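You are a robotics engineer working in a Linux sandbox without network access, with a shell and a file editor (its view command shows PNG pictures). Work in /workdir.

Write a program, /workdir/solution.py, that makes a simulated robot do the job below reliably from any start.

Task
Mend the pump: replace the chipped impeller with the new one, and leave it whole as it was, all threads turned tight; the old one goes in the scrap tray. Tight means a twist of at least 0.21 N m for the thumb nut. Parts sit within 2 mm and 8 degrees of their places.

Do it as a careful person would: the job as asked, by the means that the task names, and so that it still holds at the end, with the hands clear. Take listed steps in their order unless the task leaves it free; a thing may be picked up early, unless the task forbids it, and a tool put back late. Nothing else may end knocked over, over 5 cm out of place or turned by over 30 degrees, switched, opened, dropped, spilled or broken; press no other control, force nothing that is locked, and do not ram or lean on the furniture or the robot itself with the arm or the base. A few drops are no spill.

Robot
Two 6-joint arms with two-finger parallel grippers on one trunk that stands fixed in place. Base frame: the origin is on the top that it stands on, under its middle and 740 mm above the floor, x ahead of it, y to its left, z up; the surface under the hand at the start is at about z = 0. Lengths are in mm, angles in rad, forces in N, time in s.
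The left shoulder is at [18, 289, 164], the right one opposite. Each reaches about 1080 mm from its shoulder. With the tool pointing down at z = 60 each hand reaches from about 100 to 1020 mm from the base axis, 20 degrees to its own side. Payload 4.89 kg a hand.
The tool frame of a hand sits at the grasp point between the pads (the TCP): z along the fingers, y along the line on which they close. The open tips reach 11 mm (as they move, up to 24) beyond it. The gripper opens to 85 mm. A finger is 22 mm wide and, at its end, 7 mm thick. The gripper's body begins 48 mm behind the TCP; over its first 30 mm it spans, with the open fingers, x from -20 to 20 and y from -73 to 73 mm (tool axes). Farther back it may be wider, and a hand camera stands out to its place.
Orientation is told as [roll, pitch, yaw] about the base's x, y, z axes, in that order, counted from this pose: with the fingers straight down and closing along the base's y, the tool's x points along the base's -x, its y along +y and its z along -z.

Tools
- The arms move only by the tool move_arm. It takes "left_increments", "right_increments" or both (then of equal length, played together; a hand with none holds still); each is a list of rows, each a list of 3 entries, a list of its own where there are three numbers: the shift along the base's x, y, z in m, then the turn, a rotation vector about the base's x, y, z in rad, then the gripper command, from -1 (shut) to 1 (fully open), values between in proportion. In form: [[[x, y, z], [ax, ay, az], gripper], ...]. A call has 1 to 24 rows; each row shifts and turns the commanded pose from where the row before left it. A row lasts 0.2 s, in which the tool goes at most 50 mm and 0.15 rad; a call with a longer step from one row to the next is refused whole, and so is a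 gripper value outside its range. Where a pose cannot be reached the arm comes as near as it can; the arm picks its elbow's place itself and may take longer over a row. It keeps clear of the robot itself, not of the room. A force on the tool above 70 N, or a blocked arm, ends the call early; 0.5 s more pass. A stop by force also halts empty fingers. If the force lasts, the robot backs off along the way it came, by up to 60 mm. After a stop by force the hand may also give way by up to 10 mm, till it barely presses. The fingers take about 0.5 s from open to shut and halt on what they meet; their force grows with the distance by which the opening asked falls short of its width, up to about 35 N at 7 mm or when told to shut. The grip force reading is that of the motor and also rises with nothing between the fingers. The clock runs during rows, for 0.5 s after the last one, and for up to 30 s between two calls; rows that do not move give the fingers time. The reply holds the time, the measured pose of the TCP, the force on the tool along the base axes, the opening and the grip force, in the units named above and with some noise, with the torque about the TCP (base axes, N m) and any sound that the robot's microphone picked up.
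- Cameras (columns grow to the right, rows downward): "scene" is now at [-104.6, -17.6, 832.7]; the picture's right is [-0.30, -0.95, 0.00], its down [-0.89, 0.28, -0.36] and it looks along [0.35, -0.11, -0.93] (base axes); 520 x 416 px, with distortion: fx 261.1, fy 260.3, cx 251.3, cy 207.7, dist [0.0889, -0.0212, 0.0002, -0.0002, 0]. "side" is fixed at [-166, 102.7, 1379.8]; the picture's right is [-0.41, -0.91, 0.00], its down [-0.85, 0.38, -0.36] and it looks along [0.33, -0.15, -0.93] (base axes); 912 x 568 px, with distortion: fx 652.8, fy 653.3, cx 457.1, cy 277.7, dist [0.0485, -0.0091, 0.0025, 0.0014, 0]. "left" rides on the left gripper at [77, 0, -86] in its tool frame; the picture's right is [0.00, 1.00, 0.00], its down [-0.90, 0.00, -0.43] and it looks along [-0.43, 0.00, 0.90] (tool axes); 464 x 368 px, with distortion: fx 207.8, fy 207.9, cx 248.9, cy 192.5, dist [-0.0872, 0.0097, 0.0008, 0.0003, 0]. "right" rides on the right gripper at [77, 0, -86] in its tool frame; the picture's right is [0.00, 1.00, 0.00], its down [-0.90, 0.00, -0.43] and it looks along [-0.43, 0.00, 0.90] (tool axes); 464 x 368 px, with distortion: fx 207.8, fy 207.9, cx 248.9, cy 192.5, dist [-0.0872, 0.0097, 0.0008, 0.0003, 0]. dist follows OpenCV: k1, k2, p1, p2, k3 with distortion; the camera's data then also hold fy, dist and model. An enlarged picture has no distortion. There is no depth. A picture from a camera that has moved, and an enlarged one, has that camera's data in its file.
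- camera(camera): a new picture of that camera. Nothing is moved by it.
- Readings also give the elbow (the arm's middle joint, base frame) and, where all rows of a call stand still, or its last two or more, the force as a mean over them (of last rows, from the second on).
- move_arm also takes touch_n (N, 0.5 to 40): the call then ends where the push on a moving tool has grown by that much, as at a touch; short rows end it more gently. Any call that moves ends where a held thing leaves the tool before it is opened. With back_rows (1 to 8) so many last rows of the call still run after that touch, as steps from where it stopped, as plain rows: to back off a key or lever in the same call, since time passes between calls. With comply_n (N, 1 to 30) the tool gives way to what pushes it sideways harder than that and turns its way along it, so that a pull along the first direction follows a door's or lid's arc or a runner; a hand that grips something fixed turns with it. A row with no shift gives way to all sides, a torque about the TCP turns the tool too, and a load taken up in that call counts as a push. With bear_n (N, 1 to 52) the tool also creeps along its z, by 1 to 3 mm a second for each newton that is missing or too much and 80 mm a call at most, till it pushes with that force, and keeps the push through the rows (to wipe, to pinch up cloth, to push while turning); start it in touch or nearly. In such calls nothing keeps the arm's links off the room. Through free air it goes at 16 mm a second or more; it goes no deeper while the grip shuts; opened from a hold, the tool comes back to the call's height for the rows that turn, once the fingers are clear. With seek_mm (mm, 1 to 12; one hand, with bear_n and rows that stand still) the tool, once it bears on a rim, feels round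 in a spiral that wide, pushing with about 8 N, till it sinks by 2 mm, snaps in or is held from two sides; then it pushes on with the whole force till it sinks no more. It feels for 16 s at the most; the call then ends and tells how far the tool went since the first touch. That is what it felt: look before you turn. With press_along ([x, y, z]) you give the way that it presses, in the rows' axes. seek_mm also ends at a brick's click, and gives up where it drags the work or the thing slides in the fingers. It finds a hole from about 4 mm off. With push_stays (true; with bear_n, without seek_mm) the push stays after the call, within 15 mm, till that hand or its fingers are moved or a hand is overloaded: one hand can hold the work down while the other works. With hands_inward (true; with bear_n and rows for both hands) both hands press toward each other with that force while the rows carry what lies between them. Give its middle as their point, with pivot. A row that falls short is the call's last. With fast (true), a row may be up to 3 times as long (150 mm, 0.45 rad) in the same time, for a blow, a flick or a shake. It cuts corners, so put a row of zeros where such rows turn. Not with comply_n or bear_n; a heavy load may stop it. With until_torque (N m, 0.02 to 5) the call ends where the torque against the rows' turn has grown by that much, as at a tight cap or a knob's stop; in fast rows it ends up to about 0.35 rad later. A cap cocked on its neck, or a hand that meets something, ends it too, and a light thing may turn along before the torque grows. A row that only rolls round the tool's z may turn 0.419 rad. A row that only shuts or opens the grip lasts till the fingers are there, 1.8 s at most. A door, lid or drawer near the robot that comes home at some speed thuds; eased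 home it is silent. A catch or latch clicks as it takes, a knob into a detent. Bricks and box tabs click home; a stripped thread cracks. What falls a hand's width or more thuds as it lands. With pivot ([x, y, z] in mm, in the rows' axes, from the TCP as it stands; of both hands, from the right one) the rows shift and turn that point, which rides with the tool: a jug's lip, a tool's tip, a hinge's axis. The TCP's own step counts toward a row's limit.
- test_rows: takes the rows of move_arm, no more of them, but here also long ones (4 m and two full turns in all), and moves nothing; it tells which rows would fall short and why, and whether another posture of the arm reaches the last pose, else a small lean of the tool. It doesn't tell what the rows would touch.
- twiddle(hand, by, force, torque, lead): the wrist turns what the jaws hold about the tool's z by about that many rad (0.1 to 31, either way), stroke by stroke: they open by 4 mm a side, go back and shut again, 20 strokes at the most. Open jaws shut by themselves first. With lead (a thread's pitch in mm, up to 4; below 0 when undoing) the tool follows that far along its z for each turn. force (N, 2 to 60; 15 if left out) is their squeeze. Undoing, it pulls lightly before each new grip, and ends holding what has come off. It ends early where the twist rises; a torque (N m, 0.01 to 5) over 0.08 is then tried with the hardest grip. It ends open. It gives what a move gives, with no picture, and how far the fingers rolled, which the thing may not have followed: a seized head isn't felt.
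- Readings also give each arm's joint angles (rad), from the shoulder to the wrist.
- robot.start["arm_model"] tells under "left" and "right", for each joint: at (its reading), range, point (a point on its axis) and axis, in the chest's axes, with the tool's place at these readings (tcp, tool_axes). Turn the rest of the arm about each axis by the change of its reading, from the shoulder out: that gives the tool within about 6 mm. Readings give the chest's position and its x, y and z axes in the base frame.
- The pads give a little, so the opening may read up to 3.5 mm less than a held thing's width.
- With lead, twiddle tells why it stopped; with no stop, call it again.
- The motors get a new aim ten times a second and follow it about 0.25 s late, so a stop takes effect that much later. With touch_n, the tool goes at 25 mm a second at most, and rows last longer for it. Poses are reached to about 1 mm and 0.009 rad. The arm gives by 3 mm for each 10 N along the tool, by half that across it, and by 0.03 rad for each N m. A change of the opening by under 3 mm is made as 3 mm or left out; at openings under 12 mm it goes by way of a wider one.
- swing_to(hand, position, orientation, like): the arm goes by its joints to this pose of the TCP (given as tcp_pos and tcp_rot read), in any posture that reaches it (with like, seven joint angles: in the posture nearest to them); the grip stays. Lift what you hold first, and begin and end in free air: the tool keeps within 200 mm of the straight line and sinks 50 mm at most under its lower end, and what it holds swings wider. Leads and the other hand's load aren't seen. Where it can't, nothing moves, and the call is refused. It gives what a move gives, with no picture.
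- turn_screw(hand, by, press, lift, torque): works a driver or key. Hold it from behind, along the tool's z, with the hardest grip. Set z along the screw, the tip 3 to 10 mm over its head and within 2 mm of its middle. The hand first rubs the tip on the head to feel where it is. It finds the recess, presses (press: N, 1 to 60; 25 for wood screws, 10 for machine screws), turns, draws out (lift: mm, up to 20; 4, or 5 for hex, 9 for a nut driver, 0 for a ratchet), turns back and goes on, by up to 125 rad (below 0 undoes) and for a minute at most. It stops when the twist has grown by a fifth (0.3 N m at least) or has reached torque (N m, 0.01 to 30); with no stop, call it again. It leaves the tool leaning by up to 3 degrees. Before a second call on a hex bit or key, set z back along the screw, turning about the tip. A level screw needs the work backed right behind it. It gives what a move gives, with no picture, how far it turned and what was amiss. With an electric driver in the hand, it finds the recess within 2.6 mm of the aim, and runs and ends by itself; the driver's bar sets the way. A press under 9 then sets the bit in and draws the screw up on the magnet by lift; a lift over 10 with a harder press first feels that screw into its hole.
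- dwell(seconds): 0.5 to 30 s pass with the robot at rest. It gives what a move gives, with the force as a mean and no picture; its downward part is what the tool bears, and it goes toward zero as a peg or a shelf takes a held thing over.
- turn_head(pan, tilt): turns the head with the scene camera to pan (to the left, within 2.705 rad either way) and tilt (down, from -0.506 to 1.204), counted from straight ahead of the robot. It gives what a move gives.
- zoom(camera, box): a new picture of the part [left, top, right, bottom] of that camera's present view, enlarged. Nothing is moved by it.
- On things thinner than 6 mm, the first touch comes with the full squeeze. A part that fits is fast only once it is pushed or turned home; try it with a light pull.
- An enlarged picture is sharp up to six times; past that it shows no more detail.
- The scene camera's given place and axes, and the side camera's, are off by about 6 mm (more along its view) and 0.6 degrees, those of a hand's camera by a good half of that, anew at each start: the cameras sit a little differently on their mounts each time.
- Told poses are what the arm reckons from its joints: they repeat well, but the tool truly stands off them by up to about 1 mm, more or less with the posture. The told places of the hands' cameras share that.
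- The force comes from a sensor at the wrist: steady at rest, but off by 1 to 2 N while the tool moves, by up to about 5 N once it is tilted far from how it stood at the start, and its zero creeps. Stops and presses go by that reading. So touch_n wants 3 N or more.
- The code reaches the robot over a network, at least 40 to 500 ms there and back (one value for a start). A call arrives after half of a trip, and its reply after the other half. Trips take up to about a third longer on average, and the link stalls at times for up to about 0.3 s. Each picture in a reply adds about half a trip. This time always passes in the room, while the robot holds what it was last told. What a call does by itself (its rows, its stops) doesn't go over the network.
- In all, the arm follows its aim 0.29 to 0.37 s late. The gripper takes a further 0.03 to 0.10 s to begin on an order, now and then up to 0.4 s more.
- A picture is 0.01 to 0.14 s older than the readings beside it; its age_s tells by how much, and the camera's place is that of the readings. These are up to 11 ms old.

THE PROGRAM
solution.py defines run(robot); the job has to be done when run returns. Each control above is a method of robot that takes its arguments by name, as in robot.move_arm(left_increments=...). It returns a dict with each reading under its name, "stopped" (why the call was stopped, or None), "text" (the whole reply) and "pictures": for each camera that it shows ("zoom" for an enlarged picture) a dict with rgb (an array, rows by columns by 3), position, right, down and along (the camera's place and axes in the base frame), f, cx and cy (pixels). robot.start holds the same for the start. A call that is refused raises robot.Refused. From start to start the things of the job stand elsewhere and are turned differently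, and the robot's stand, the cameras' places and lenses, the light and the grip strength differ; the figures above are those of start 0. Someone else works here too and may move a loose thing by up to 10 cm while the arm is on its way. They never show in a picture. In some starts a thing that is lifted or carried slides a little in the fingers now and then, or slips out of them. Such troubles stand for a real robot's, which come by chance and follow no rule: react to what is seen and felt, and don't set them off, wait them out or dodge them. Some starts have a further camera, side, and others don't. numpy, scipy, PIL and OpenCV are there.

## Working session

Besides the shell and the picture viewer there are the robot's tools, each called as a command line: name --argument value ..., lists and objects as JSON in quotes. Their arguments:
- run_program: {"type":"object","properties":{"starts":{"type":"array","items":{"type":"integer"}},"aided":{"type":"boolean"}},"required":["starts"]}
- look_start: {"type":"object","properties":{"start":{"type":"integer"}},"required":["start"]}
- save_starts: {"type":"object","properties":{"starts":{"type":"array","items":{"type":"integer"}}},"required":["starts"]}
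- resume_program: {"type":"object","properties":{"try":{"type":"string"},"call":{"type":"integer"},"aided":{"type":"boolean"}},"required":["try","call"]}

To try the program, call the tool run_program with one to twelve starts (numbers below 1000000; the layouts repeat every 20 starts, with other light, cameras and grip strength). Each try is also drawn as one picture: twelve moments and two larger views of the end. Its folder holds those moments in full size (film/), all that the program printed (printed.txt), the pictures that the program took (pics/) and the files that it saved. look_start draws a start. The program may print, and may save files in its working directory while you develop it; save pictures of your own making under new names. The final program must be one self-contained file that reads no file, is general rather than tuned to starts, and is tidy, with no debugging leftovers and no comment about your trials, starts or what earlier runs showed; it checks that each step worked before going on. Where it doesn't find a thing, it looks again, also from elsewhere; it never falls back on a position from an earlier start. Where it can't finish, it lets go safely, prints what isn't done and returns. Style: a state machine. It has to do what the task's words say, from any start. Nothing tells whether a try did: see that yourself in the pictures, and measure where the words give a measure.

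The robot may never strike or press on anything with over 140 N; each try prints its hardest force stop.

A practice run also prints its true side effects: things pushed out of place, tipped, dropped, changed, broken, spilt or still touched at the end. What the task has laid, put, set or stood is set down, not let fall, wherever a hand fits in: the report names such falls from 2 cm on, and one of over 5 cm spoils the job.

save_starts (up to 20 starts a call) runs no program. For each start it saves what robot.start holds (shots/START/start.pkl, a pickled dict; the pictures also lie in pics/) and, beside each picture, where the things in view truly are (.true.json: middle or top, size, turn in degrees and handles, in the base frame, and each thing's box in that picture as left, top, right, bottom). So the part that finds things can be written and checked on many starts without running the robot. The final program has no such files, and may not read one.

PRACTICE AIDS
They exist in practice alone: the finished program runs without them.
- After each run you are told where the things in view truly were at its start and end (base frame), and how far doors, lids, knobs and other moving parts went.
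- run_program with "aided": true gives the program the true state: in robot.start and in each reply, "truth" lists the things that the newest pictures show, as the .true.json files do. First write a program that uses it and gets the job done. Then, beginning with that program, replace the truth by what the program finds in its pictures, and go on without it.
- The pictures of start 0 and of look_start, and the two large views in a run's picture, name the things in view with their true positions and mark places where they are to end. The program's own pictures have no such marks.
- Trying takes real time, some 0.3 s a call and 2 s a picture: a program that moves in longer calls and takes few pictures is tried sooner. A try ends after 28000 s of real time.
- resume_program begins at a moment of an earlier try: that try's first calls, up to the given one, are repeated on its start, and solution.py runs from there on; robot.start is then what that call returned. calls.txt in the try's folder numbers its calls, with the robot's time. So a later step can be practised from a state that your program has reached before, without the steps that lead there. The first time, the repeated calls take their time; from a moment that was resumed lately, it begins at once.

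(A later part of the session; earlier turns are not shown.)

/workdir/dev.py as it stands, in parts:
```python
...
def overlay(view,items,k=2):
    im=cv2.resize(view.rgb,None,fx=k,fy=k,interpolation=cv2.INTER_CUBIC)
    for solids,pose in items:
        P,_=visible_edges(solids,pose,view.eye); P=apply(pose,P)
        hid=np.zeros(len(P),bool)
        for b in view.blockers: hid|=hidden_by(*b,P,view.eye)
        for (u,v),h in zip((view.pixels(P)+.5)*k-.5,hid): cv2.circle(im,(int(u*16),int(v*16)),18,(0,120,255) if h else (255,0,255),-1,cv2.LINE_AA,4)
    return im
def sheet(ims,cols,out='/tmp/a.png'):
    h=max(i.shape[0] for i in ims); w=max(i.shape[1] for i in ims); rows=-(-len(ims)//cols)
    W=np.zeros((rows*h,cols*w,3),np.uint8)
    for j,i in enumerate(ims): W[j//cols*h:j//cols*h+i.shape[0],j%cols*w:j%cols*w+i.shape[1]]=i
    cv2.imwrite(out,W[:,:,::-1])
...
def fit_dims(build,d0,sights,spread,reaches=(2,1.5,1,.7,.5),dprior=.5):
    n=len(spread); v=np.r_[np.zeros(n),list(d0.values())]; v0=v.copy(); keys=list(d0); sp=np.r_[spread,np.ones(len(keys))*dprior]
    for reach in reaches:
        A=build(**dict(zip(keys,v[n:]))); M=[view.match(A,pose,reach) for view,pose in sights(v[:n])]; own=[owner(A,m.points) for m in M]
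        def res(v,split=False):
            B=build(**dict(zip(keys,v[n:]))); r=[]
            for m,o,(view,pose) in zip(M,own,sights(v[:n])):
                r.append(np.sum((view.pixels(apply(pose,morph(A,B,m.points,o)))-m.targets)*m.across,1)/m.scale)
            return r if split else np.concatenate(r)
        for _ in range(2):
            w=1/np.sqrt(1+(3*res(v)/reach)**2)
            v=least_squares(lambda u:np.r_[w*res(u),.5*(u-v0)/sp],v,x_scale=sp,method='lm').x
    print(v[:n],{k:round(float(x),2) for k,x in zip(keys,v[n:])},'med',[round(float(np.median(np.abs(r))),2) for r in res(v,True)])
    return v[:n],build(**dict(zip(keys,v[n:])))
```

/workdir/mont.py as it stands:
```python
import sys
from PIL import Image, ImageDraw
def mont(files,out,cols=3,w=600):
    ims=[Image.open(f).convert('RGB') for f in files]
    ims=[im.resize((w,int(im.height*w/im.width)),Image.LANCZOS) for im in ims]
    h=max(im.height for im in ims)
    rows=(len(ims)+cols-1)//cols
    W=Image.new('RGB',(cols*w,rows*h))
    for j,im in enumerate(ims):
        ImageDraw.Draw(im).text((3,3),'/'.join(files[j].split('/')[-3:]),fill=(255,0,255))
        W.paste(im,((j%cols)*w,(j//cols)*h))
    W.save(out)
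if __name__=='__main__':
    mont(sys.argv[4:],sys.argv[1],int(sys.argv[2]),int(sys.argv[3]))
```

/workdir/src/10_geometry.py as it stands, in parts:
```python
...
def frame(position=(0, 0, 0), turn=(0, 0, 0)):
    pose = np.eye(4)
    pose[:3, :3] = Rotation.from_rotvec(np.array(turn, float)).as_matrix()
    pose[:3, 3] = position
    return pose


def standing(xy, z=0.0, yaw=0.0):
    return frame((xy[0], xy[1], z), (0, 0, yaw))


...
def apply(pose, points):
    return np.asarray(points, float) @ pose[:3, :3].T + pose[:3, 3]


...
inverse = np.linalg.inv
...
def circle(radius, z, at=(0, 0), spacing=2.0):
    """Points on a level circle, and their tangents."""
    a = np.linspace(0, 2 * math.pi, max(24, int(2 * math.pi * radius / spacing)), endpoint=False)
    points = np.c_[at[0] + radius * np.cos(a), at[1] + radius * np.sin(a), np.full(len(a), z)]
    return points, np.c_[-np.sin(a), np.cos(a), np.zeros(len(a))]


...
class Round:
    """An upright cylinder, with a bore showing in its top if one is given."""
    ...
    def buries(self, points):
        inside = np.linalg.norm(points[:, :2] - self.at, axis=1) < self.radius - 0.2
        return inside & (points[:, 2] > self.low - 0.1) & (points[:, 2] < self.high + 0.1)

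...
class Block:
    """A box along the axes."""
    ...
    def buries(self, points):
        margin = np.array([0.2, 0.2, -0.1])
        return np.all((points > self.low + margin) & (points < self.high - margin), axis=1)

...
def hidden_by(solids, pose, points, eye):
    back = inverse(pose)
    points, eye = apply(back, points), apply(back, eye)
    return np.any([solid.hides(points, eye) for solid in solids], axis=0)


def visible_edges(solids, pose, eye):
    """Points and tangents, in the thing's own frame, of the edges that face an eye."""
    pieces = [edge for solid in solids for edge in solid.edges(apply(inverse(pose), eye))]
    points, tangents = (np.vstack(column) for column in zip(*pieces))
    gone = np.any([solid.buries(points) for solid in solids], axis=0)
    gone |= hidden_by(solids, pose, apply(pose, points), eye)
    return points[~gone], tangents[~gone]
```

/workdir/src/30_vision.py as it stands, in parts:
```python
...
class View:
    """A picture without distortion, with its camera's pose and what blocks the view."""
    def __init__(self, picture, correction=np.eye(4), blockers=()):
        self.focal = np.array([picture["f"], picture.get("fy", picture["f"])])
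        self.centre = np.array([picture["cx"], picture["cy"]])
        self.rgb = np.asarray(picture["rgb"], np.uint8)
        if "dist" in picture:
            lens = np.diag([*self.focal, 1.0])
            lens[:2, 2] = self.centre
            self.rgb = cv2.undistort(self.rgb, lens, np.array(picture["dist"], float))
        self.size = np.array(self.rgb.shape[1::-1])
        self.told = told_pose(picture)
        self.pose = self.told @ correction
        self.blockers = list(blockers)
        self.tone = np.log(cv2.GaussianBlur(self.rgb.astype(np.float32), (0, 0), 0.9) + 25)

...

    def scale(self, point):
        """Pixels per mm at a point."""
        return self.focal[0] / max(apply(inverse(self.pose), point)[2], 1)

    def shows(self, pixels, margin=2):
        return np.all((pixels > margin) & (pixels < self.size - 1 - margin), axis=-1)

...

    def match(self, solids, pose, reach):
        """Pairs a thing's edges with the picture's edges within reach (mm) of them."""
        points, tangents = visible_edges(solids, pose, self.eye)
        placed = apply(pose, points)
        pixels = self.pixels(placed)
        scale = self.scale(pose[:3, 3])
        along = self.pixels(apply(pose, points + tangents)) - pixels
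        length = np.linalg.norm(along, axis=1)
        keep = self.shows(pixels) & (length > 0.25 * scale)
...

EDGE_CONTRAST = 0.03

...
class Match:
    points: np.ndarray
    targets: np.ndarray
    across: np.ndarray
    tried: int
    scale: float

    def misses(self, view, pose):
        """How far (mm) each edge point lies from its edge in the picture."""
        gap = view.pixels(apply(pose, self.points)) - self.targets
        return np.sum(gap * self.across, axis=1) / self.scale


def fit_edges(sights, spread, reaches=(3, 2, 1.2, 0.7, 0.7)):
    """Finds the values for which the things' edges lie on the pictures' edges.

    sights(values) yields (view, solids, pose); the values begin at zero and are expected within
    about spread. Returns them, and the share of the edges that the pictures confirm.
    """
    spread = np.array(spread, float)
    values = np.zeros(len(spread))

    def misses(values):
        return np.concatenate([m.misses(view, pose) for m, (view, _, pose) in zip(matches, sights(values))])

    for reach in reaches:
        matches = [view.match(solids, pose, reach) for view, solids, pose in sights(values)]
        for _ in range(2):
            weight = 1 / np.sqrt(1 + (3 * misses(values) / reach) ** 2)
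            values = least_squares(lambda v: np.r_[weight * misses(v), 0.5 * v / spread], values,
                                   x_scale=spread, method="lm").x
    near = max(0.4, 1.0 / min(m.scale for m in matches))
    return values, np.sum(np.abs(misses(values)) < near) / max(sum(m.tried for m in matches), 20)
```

View /tmp/a.png

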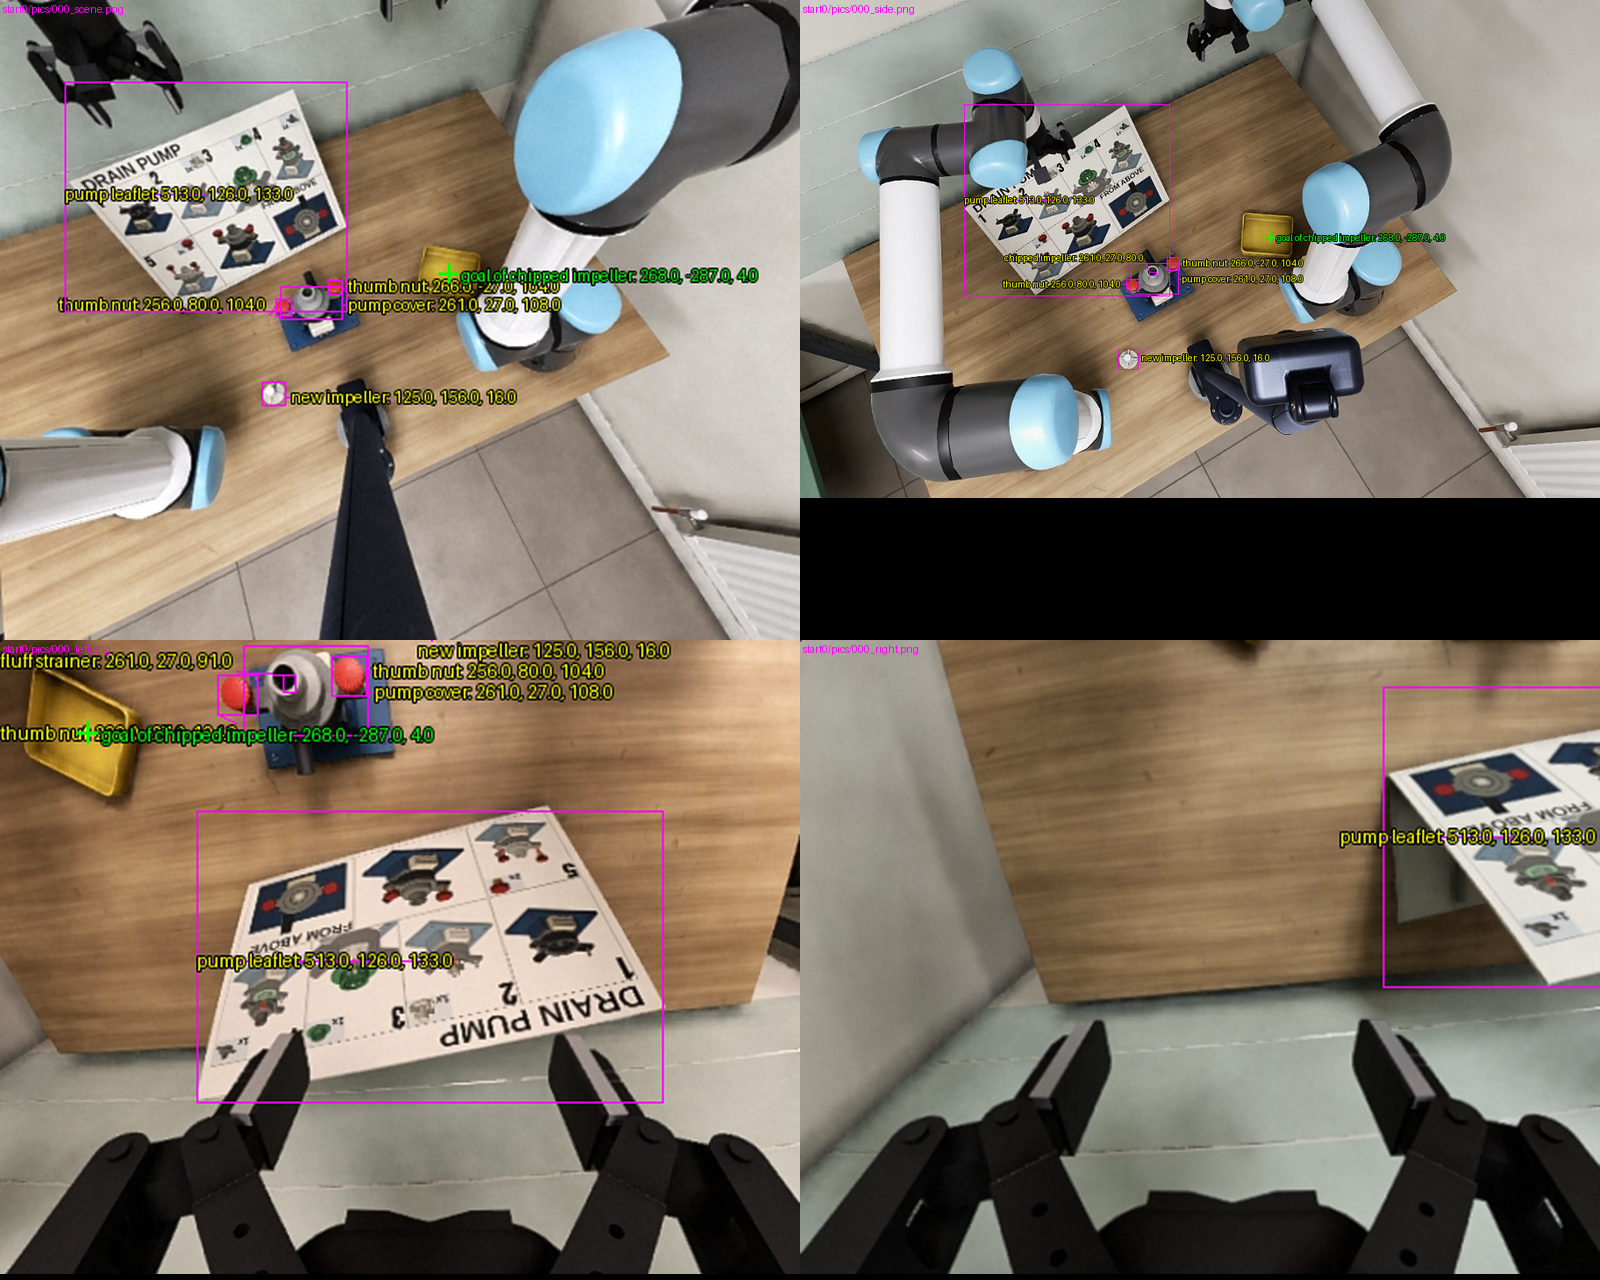

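View /tmp/b.png

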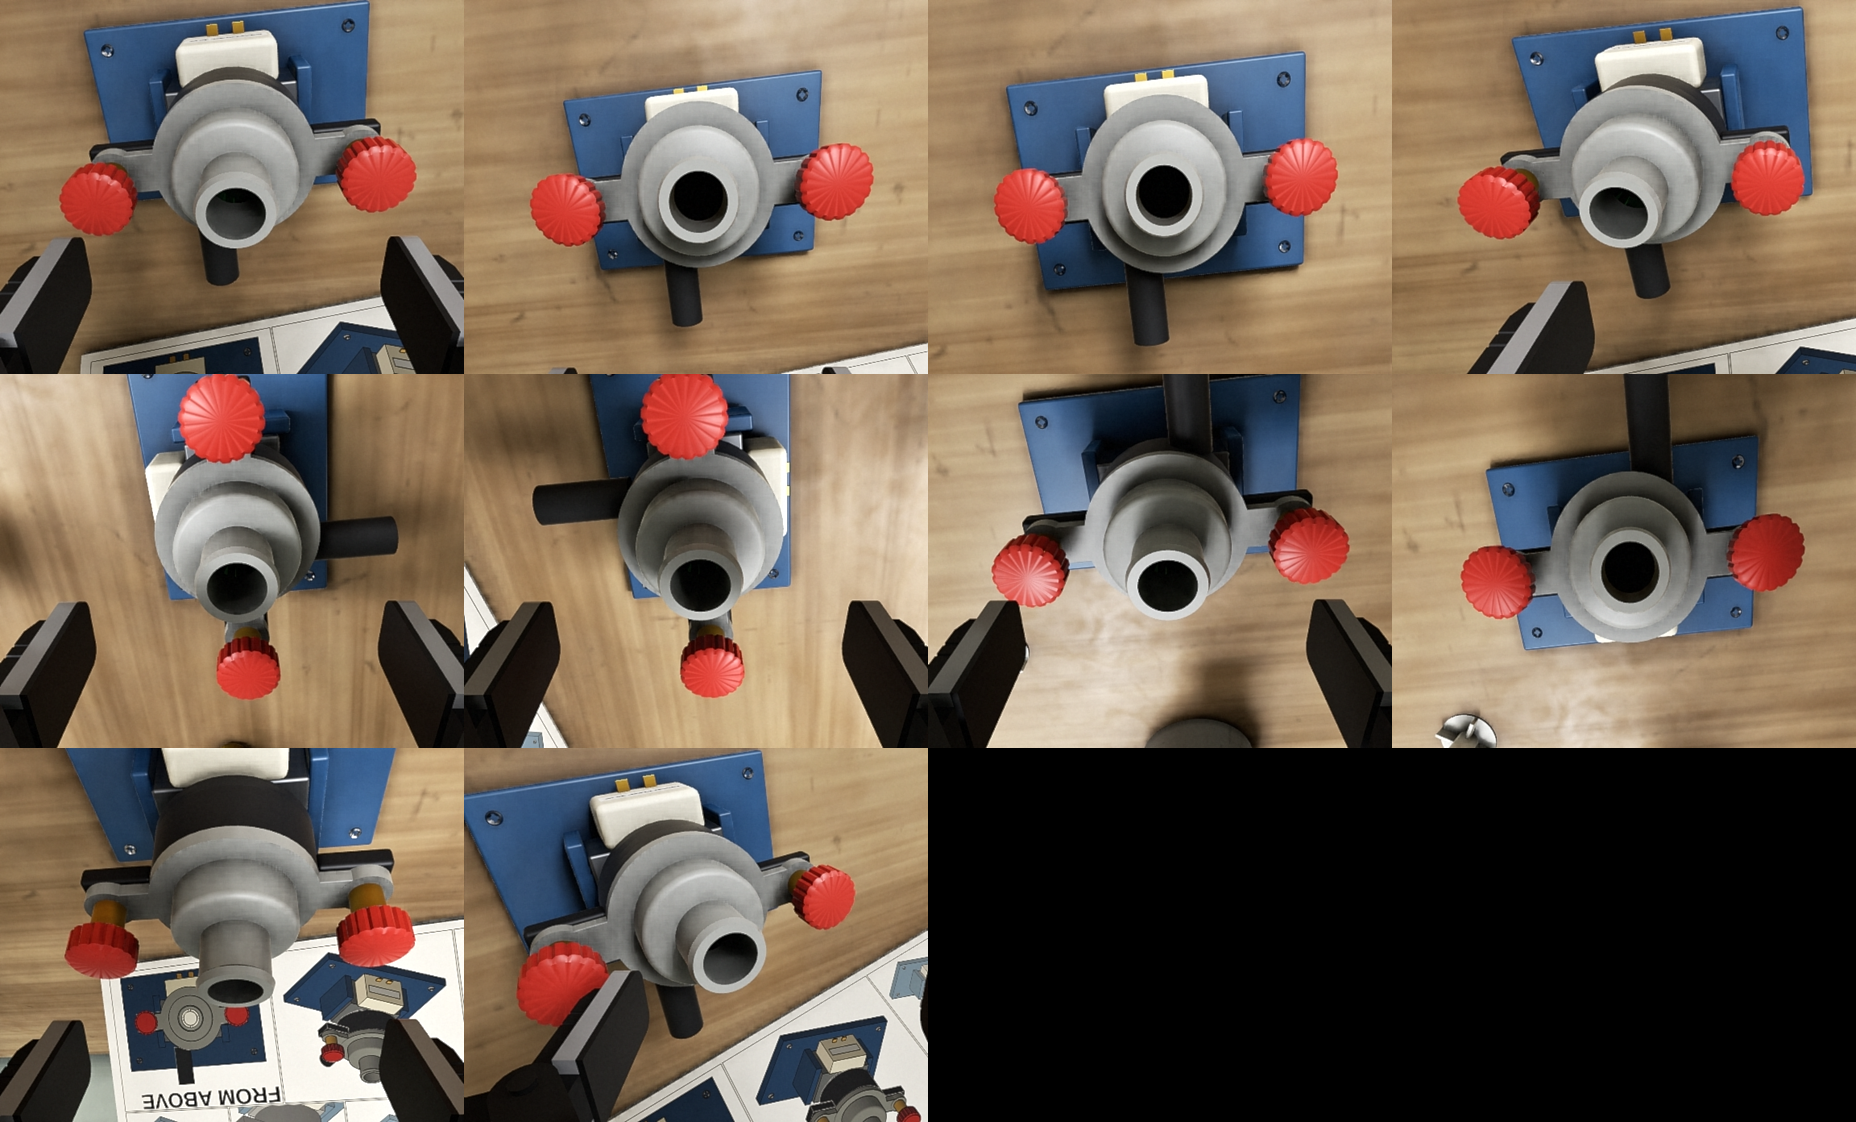

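```bash
cd /workdir && cat > /tmp/t.py <<'E'
import sys; sys.path.insert(0,'/workdir')
from dev import *
D=pickle.load(open('data/views0.pkl','rb'))
V=[View(d['zoom']) for d in D]
p=pickle.load(open('data/p0.pkl','rb'))
def build(fl,dr,dz,sr,br,bz,bore,ew,cr,kr,k0,k1,px,py,pz,half,er,top):
    S=[Round(35,84,fl),Round(dr,fl,dz),Round(sr,dz,bz),Round(br,bz,top,bore=bore),Block((-ew,ew),(-54,54),(84,fl)),Block((-px,px),(-py,py),(0,pz)),Round(35,58,84),Block((-10,10),(-65,65),(76,84))]
    for s in (-half,half): S+=[Round(er,84,fl,(0,s)),Round(cr,fl,k0,(0,s)),Round(kr,k0,k1,(0,s))]
    return S
d0=dict(fl=90,dr=25.3,dz=106,sr=13.3,br=13.8,bz=128.6,bore=10,ew=8,cr=7,kr=13.6,k0=106.7,k1=116.3,px=55,py=80,pz=8,half=53.4,er=10,top=132)
S=build(**d0); T=standing(p[6:8],0,p[8])
ims=[]
for v in (V[0],V[6]):
    v.pose=v.told@frame(p[:3],p[3:6])
    m=v.match(S,T,1.0); r=m.misses(v,T); print(m.tried,len(r),np.median(np.abs(r)),m.scale)
    im=overlay(v,[(S,T)],4)
    for u,w in (m.targets+.5)*4-.5: cv2.circle(im,(int(u*16),int(w*16)),24,(0,255,0),-1,cv2.LINE_AA,4)
    ims.append(im[200:1100])
sheet(ims,1)
E
python /tmp/t.py
```

```text
753 694 0.5919922346290696 1.601401223261599
745 657 0.4919413870414372 1.584601867209045
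```

View /tmp/a.png

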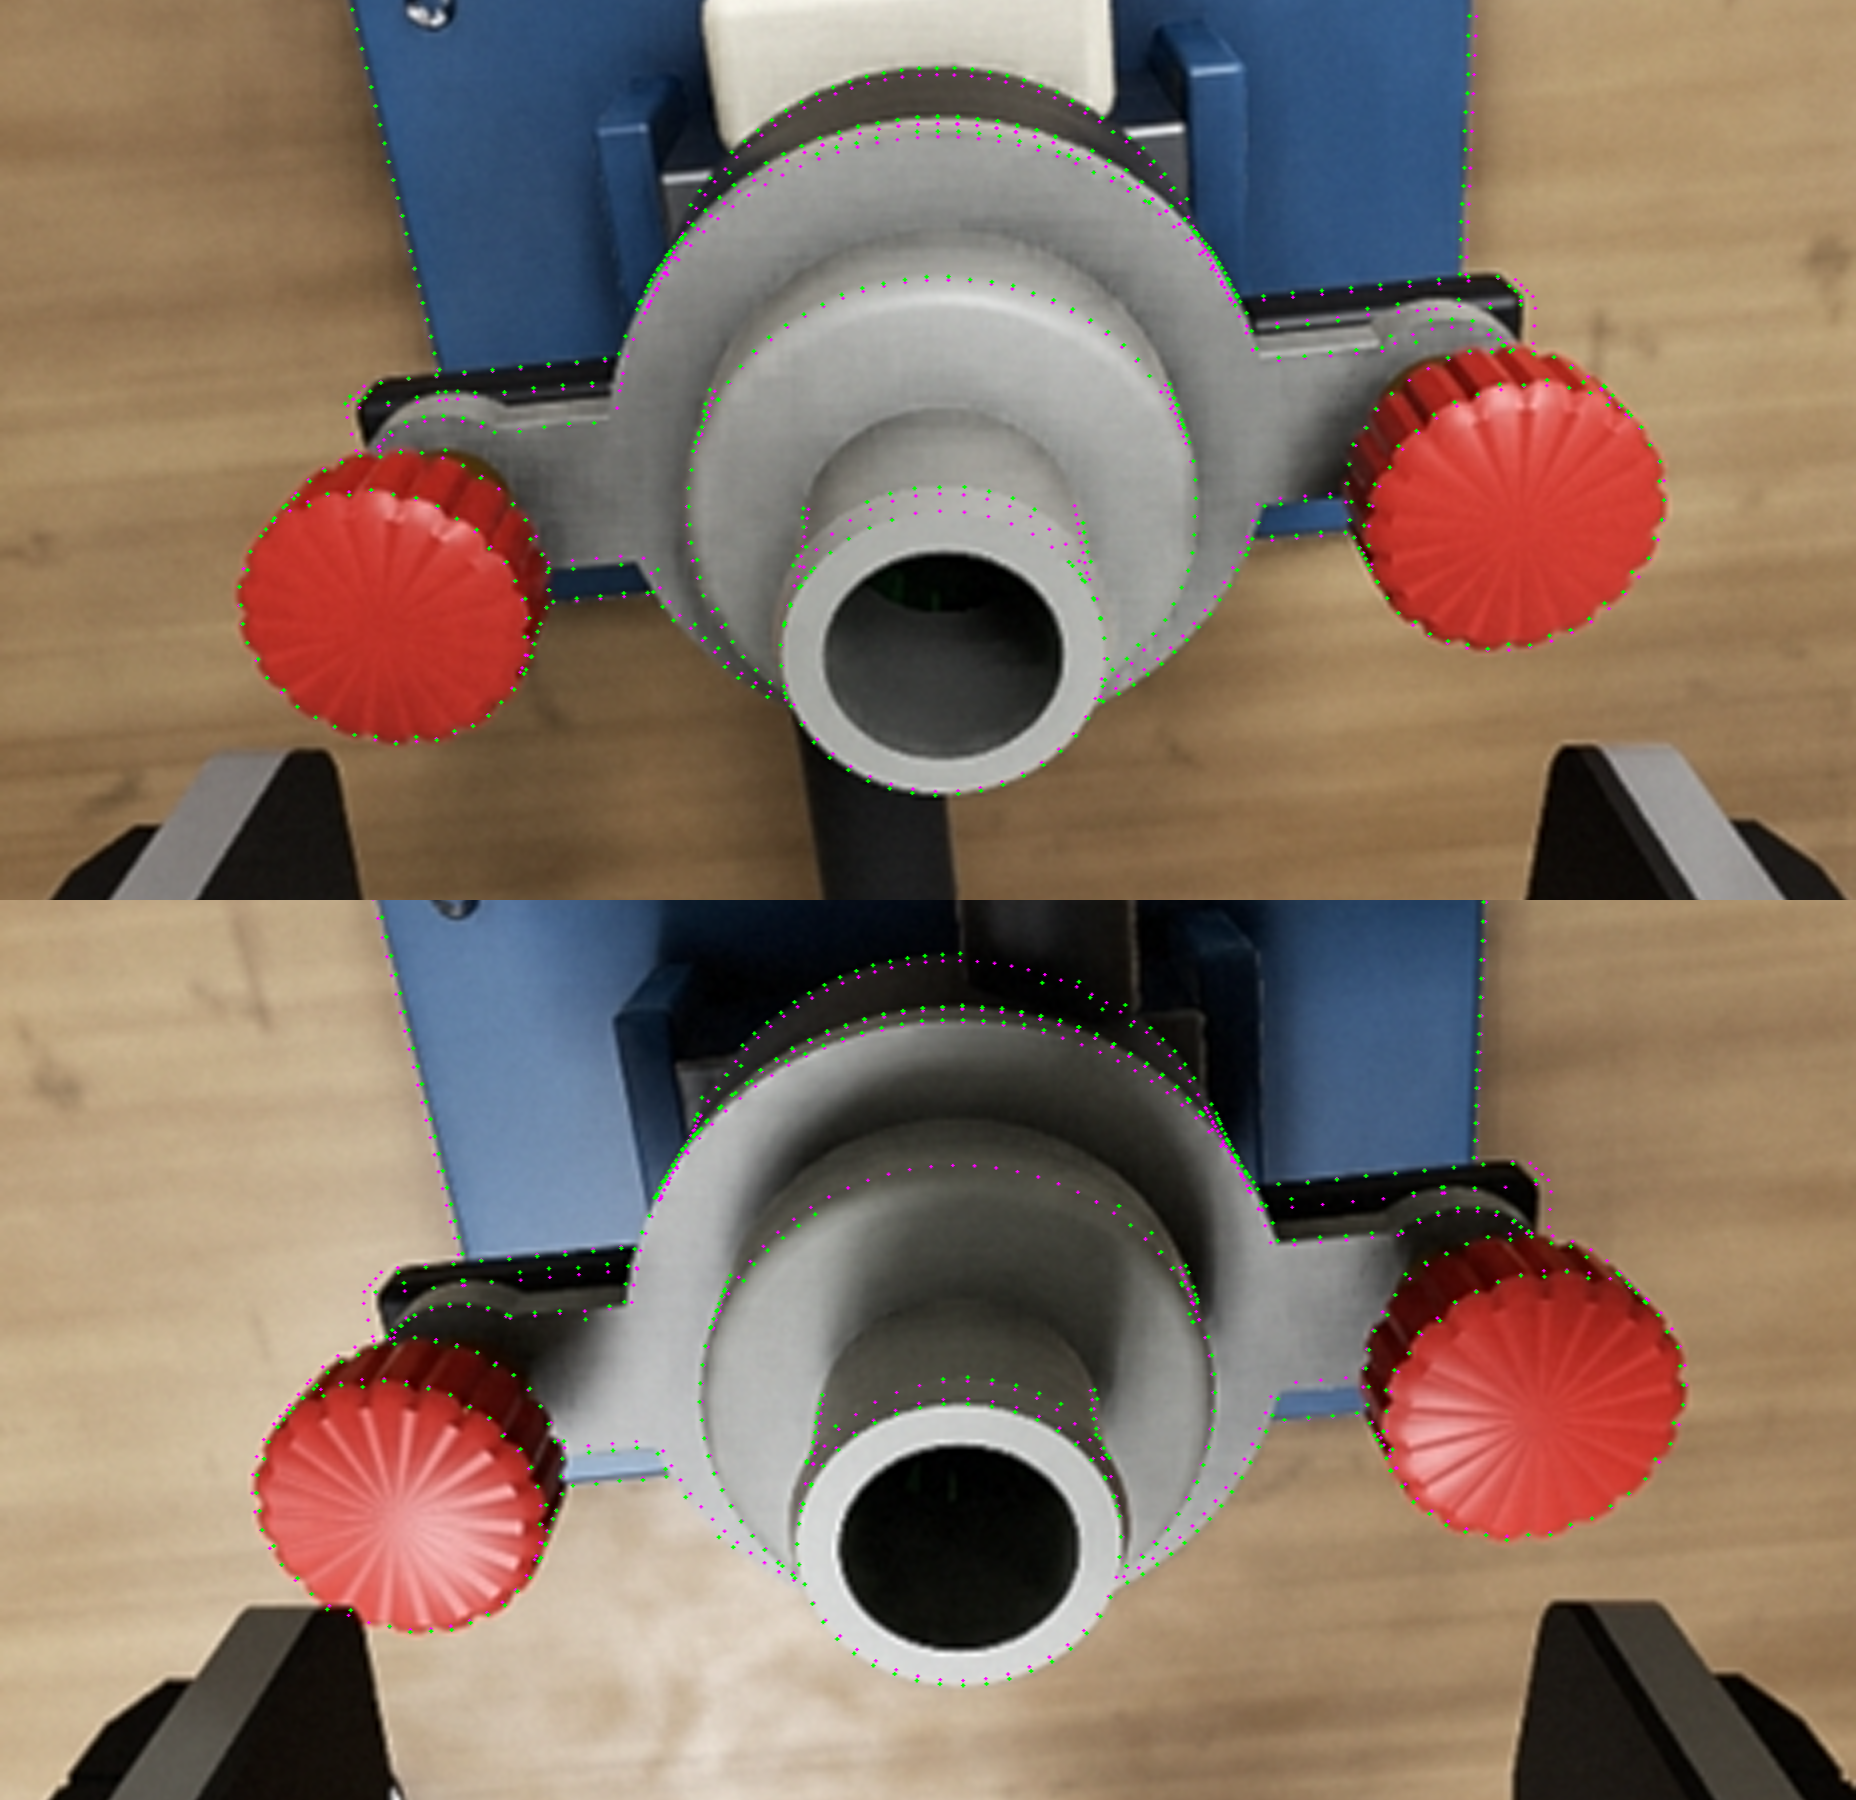

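```bash
cd /workdir && d=data/009_start0; python mont.py /tmp/a.png 4 480 $d/186_zoom.png $d/191_zoom.png $d/194_zoom.png $d/199_zoom.png $d/204_right.png $d/205_zoom.png $d/222_zoom.png $d/227_zoom.png $d/249_right.png $d/250_zoom.png $d/264_right.png $d/265_zoom.png
python - <<'E'
import json,glob,pickle,numpy as np
for s in range(20):
    T={}
    for f in glob.glob(f'/workdir/shots/{s}/pics/*.true.json'):
        for t in json.load(open(f))['things']: T[t['name']]=t
    st=pickle.load(open(f'/workdir/shots/{s}/start.pkl','rb'))
    g=lambda n:([int(v) for v in (T[n].get('centre') or T[n].get('top'))[:2]]+[int(T[n]['yaw'])]) if n in T else None
    n=g('new impeller')
    print(s,'pump',g('pump cover'),'new',n,n and int(np.hypot(n[0]-60,n[1]-420)),'tray',g('pump scrap'),'leaf',g('pump leaflet'),'L',np.int32(st['left_tcp_pos']),'R',np.int32(st['right_tcp_pos']))
E
```

```text
0 pump [261, 27, -85] new [125, 156, -28] 271 tray [268, -287, -120] leaf [513, 126, -76] L [449 153 414] R [ 579 -288  386]
1 pump [239, 47, -86] new [174, 191, -177] 255 tray [176, -125, -6] leaf [540, 15, -98] L [438 349 411] R [ 600 -177  322]
2 pump [298, -6, -94] new [196, -66, 97] 504 tray [273, -241, -62] leaf [549, -43, -103] L [534 169 332] R [ 534 -403  338]
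3 pump [263, 44, -96] new [122, 56, -86] 369 tray [321, -200, -76] leaf [567, 113, -84] L [631 356 350] R [ 512 -227  410]
4 pump [311, 112, -84] new [154, 192, -175] 246 tray [287, -84, -67] leaf [567, 245, -79] L [567 555 340] R [474 -20 398]
5 pump [302, 81, -85] new [150, 96, -141] 336 tray [426, -196, -96] leaf [623, 69, -79] L [485 281 398] R [468 -79 373]
6 pump [288, 107, -94] new [181, 234, 106] 221 tray [262, -161, -64] leaf [584, 62, -107] L [505 436 388] R [472 -49 381]
7 pump [219, 148, -89] new [338, 47, -62] 465 tray [298, -93, -113] leaf [526, 70, -83] L [436 472 413] R [387  23 357]
8 pump [190, 87, -92] new [78, 166, -102] 254 tray [174, -212, -67] leaf [436, 173, -81] L [610 466 369] R [475 -11 398]
9 pump [285, 108, -84] new [361, 245, 31] 348 tray [234, -106, -47] leaf [573, 229, -94] L [565 429 384] R [474 -17 389]
10 pump [291, 124, -94] new [414, 246, -83] 394 tray [287, -161, -101] leaf [594, 145, -89] L [477 497 340] R [561 -12 361]
11 pump [230, 150, -88] new [234, 354, -87] 186 tray [360, 159, 74] leaf [546, 215, -89] L [467 574 381] R [474   7 404]
12 pump [281, -24, -91] new [394, 32, 109] 511 tray [442, -322, -128] leaf [573, 0, -102] L [549 114 320] R [ 507 -307  403]
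13 pump [169, 65, -87] new [144, 254, 80] 186 tray [188, -130, -76] leaf [484, 81, -90] L [559 519 384] R [474  -2 400]
14 pump [213, 2, -85] new [315, 86, -112] 420 tray [201, -180, -71] leaf [524, -41, -75] L [604 189 326] R [ 517 -217  376]
15 pump [291, 125, -88] new [255, -36, 61] 495 tray [242, -191, -97] leaf [554, 146, -85] L [519 336 317] R [557 -65 350]
16 pump [209, 26, -86] new [87, 44, 52] 376 tray [143, -196, -73] leaf [477, 20, -92] L [498 257 401] R [ 596 -279  369]
17 pump [168, 96, -92] new [117, 264, -66] 166 tray [174, -114, -85] leaf [432, -25, -87] L [408 600 406] R [385  47 394]
18 pump [235, 94, -95] new [350, 103, 123] 429 tray [297, -162, -55] leaf [555, -26, -95] L [484 282 322] R [556 -73 348]
19 pump [320, 35, -95] new [432, -31, -130] 584 tray [222, -226, -62] leaf [647, -64, -97] L [448 156 414] R [ 520 -208  327]
```

View /tmp/a.png

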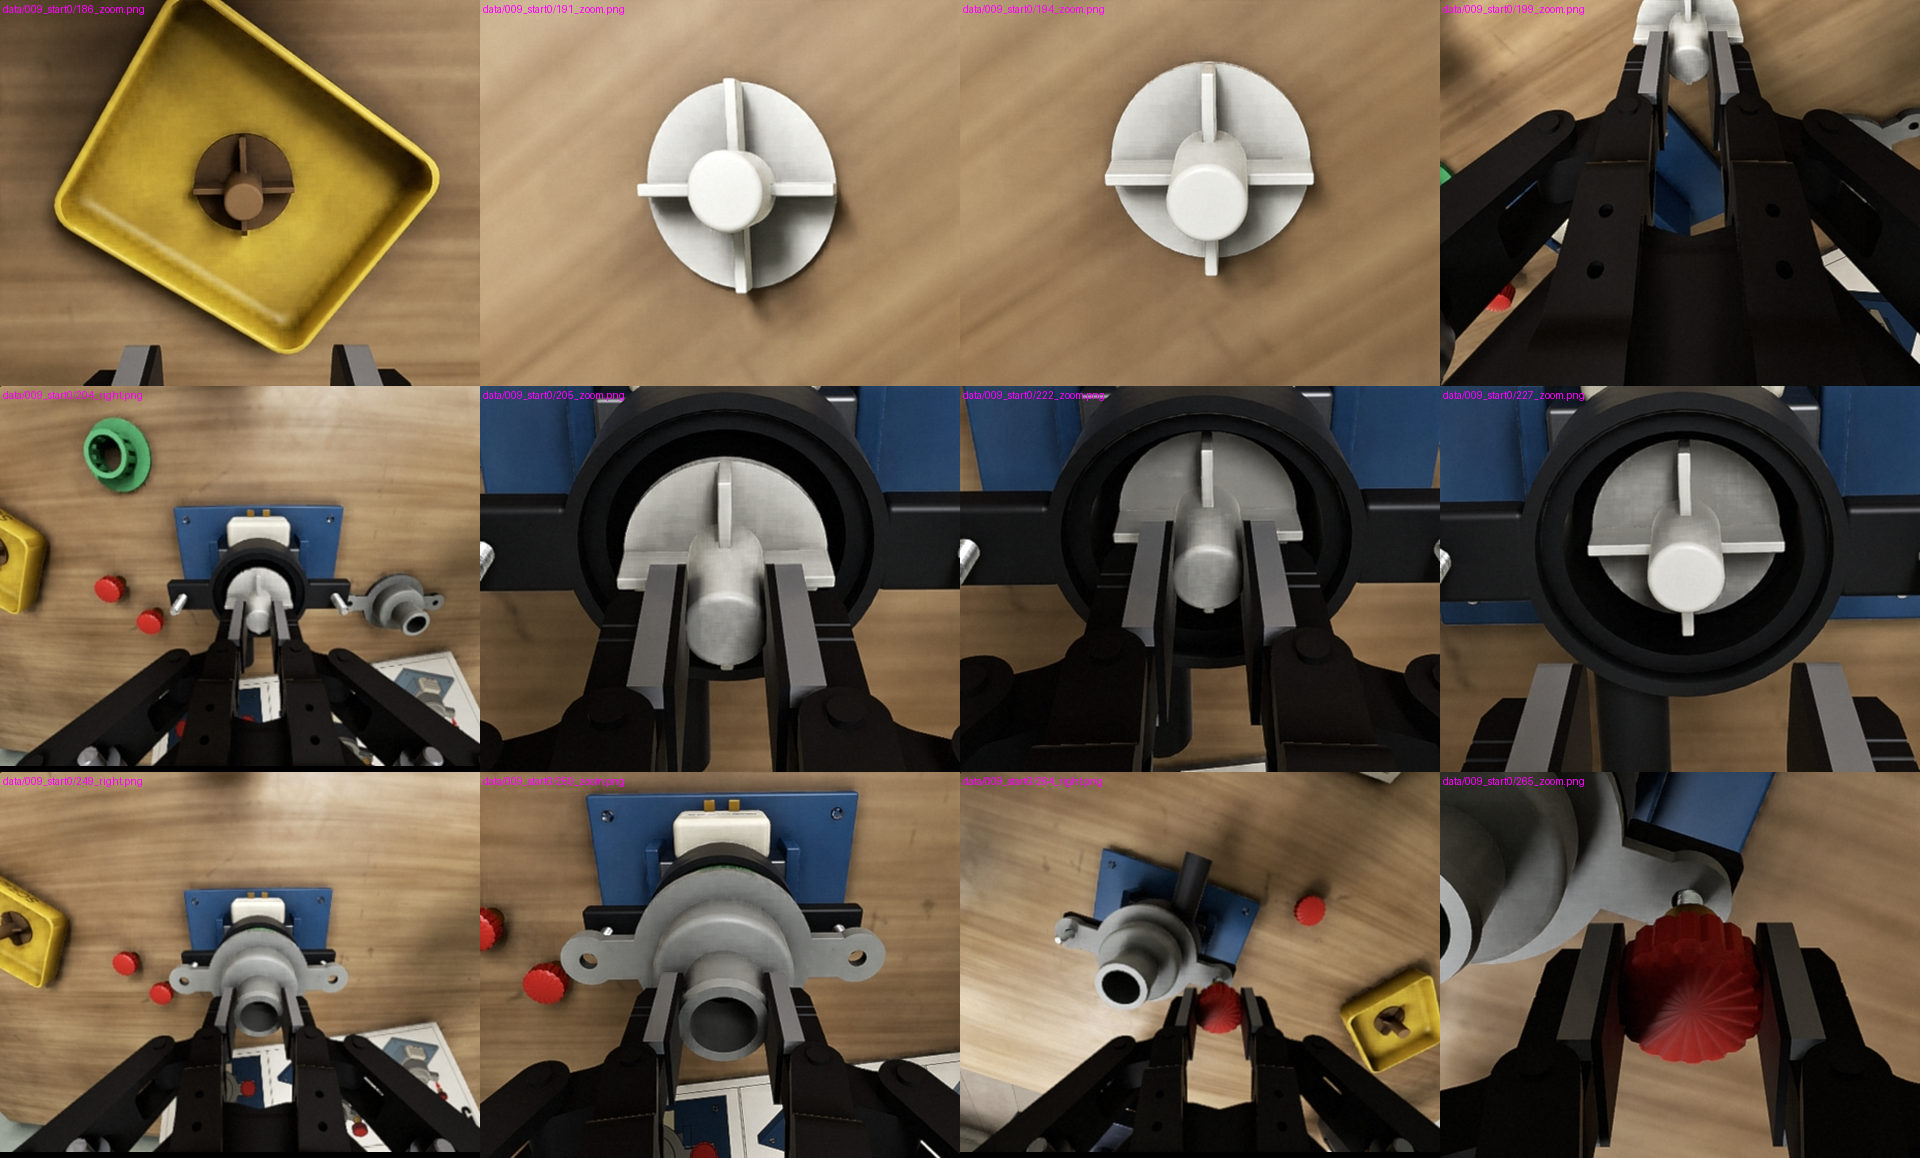

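```bash
cd /workdir && python - <<'E'
import re
p='src/10_geometry.py'; s=open(p).read()
old=s[s.index('def visible_edges'):]
new='''def visible_edges(solids, pose, eye):
    """Points and tangents, in the thing's own frame, of the edges that face an eye."""
    eye, pieces = apply(inverse(pose), eye), []
    for solid in solids:
        edges = np.vstack([np.hstack(edge) for edge in solid.edges(eye)])
        for other in solids:
            if other is not solid:
                edges = edges[~other.buries(edges[:, :3])]
        pieces.append(edges)
    edges = np.vstack(pieces)
    edges = edges[~hidden_by(solids, np.eye(4), edges[:, :3], eye)]
    return edges[:, :3], edges[:, 3:]


'''
open(p,'w').write(s.replace(old,new))
p='src/30_vision.py'; s=open(p).read()
s=s.replace("self.tone = np.log(cv2.GaussianBlur(self.rgb.astype(np.float32), (0, 0), 0.9) + 25)","self.tone = cv2.GaussianBlur(self.rgb.astype(np.float32), (0, 0), 0.9)")
s=s.replace('''    def scale(self, point):
        """Pixels per mm at a point."""
        return self.focal[0] / max(apply(inverse(self.pose), point)[2], 1)
''','''    def scale(self, points):
        """Pixels per mm at these points."""
        return self.focal[0] / np.maximum(apply(inverse(self.pose), points)[..., 2], 1)
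''')
old=s[s.index('    def match('):s.index('EDGE_CONTRAST = 0.03')]
new='''    def expected_edges(self, solids, pose):
        """A thing's edge points that should show, with their pixels and the direction across them."""
        points, tangents = visible_edges(solids, pose, self.eye)
        placed = apply(pose, points)
        pixels = self.pixels(placed)
        along = self.pixels(apply(pose, points + tangents)) - pixels
        length = np.linalg.norm(along, axis=1)
        keep = self.shows(pixels) & (length > 0.25 * self.scale(placed))
        for blocker in self.blockers:
            keep &= ~hidden_by(*blocker, placed, self.eye)
        return points[keep], pixels[keep], along[keep, ::-1] * (1, -1) / length[keep, None]

    def tones(self, pixels):
        where = np.moveaxis(pixels[..., ::-1], -1, 0)
        return np.stack([ndimage.map_coordinates(self.tone[..., c], where, order=1, mode="nearest")
                         for c in range(3)], axis=-1)

    def match(self, solids, pose, reach):
        """Pairs a thing's edges with the picture's edges within reach (mm) of them."""
        points, pixels, across = self.expected_edges(solids, pose)
        scale = self.scale(apply(pose, points))
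        span = np.maximum(reach * scale, 2.0)[:, None]
        farthest = math.ceil(span.max(initial=2)) + 1
        steps = np.arange(-farthest, farthest + 0.1, 0.5)
        spots = pixels[:, None] + steps[None, :, None] * across[:, None]
        aside = across[:, None, ::-1] * (1, -1)
        profile = (self.tones(spots - aside) + self.tones(spots + aside)) / 2
        level = profile.max(axis=2).mean(axis=1, keepdims=True) + 25
        slope = np.linalg.norm(profile[:, 2:] - profile[:, :-2], axis=2) / level
        before, middle, after, steps = slope[:, :-2], slope[:, 1:-1], slope[:, 2:], steps[2:-2]
        peak = (middle >= before) & (middle > after) & (middle > EDGE_CONTRAST)
        merit = peak * middle ** 0.7 * np.exp(-(steps / span) ** 2)
        best = np.arange(len(points)), merit.argmax(axis=1)
        bend = np.minimum(before[best] - 2 * middle[best] + after[best], -1e-9)
        offset = steps[best[1]] + 0.25 * (before[best] - after[best]) / bend
        found = merit[best] > 0
        targets = pixels + offset[:, None] * across
        trust = np.minimum(middle[best] / (5 * EDGE_CONTRAST), 1)
        return Match(points[found], targets[found], across[found], scale[found], trust[found], len(points))


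'''
s=s.replace(old,new)
s=s.replace('''    tried: int
    scale: float
''','''    scale: np.ndarray
    trust: np.ndarray
    tried: int
''')
s=s.replace('''        for _ in range(2):
            weight = 1 / np.sqrt(''','''        trust = np.concatenate([m.trust for m in matches])
        for _ in range(2):
            weight = trust / np.sqrt(''')
s=s.replace("    near = max(0.4, 1.0 / min(m.scale for m in matches))\n","    near = np.maximum(0.5, 1.0 / np.concatenate([m.scale for m in matches]))\n")
open(p,'w').write(s)
p='dev.py'; s=open(p).read()
s=s.replace("w=1/np.sqrt(1+(3*res(v)/reach)**2)","w=np.concatenate([m.trust for m in M])/np.sqrt(1+(3*res(v)/reach)**2)")
open(p,'w').write(s)
E
cat > /tmp/t.py <<'E'
import sys; sys.path.insert(0,'/workdir')
from dev import *
D=pickle.load(open('data/views0.pkl','rb'))
V=[View(d['zoom']) for d in D]
p=pickle.load(open('data/p0.pkl','rb'))
def build(fl,dr,dz,sr,br,bz,bore,ew,cr,kr,k0,k1,px,py,pz,half,er,top,hz,lx,ly,lz,fr,hr,tr):
    S=[Round(fr,84,fl),Round(dr,fl,dz),Round(sr,dz,top,bore=bore),Round(br,bz,tr),Block((-ew,ew),(-54,54),(84,fl)),Block((-px,px),(-py,py),(0,pz)),Round(hr,hz,84),Block((-lx,lx),(-ly,ly),(lz,84))]
    for s in (-half,half): S+=[Round(er,84,fl,(0,s)),Round(cr,fl,k0,(0,s)),Round(kr,k0,k1,(0,s))]
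    return S
d0=dict(fl=90,dr=25.3,dz=106,sr=13.1,br=13.8,bz=127,tr=130,bore=10,ew=8,cr=7,kr=13.6,k0=106.7,k1=116.3,px=55,py=80,pz=8,half=54,er=10,top=132,hz=58,lx=10,ly=64,lz=76,fr=35,hr=35)
def sights(u):
    for v in V:
        v.pose=v.told@frame(p[:3]+u[:3],p[3:6]+u[3:6]); yield v,standing(p[6:8]+u[6:8],u[9],p[8]+u[8])
u,S=fit_dims(build,d0,sights,[3,3,3,.01,.01,.01,3,3,.02,2],dprior=1); print(p[:9]+u[:9])
sheet([overlay(v,[(S,T)]) for i,(v,T) in enumerate(sights(u)) if i in (0,6,8,9)],2)
pickle.dump(p[:9]+u[:9],open('/workdir/data/p0.pkl','wb'))
for v,T in sights(u):
    w,sh=fit_edges(lambda w:[(v,S,frame(w[:3])@T@frame((0,0,0),(0,0,w[3])))],[3,3,3,.02],(1,.7,.5)); print(w,sh)
E
time python /tmp/t.py
```

```text
[ 0.    -1.095 -1.835 -0.006  0.     0.    -0.189 -0.055  0.003  0.261] {'fl': 90.02, 'dr': 25.85, 'dz': 105.5, 'sr': 13.97, 'br': 13.98, 'bz': 126.75, 'tr': 132.09, 'bore': 10.0, 'ew': 8.88, 'cr': 6.76, 'kr': 13.87, 'k0': 106.6, 'k1': 115.85, 'px': 54.66, 'py': 79.69, 'pz': 9.15, 'half': 53.99, 'er': 10.98, 'top': 132.11, 'hz': 56.21, 'lx': 10.71, 'ly': 64.04, 'lz': 76.11, 'fr': 36.02, 'hr': 35.94} med [0.12, 0.17, 0.18, 0.12, 0.13, 0.14, 0.12, 0.13, 0.17, 0.11]
[ -0.596   2.889  -1.877  -0.003  -0.004   0.004 261.349  26.303   0.092]
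[ 0.096 -0.008 -0.107  0.001] 0.8907975460122699
[-0.106  0.066  0.114 -0.001] 0.8711340206185567
[0.034 0.112 0.341 0.001] 0.8832752613240418
[-0.098  0.12   0.166 -0.   ] 0.9007444168734491
[-0.11   0.045  0.147 -0.   ] 0.8926380368098159
[ 0.013 -0.094  0.08   0.001] 0.8566978193146417
[-0.09  -0.052 -0.23  -0.001] 0.8121890547263682
[0.061 0.009 0.014 0.   ] 0.8833619210977701
[-0.175 -0.233  0.151  0.002] 0.8575096277278562
[ 0.097  0.054 -0.221  0.001] 0.8904282115869018
real	0m8.599s
user	0m8.398s
sys	0m0.260s
```

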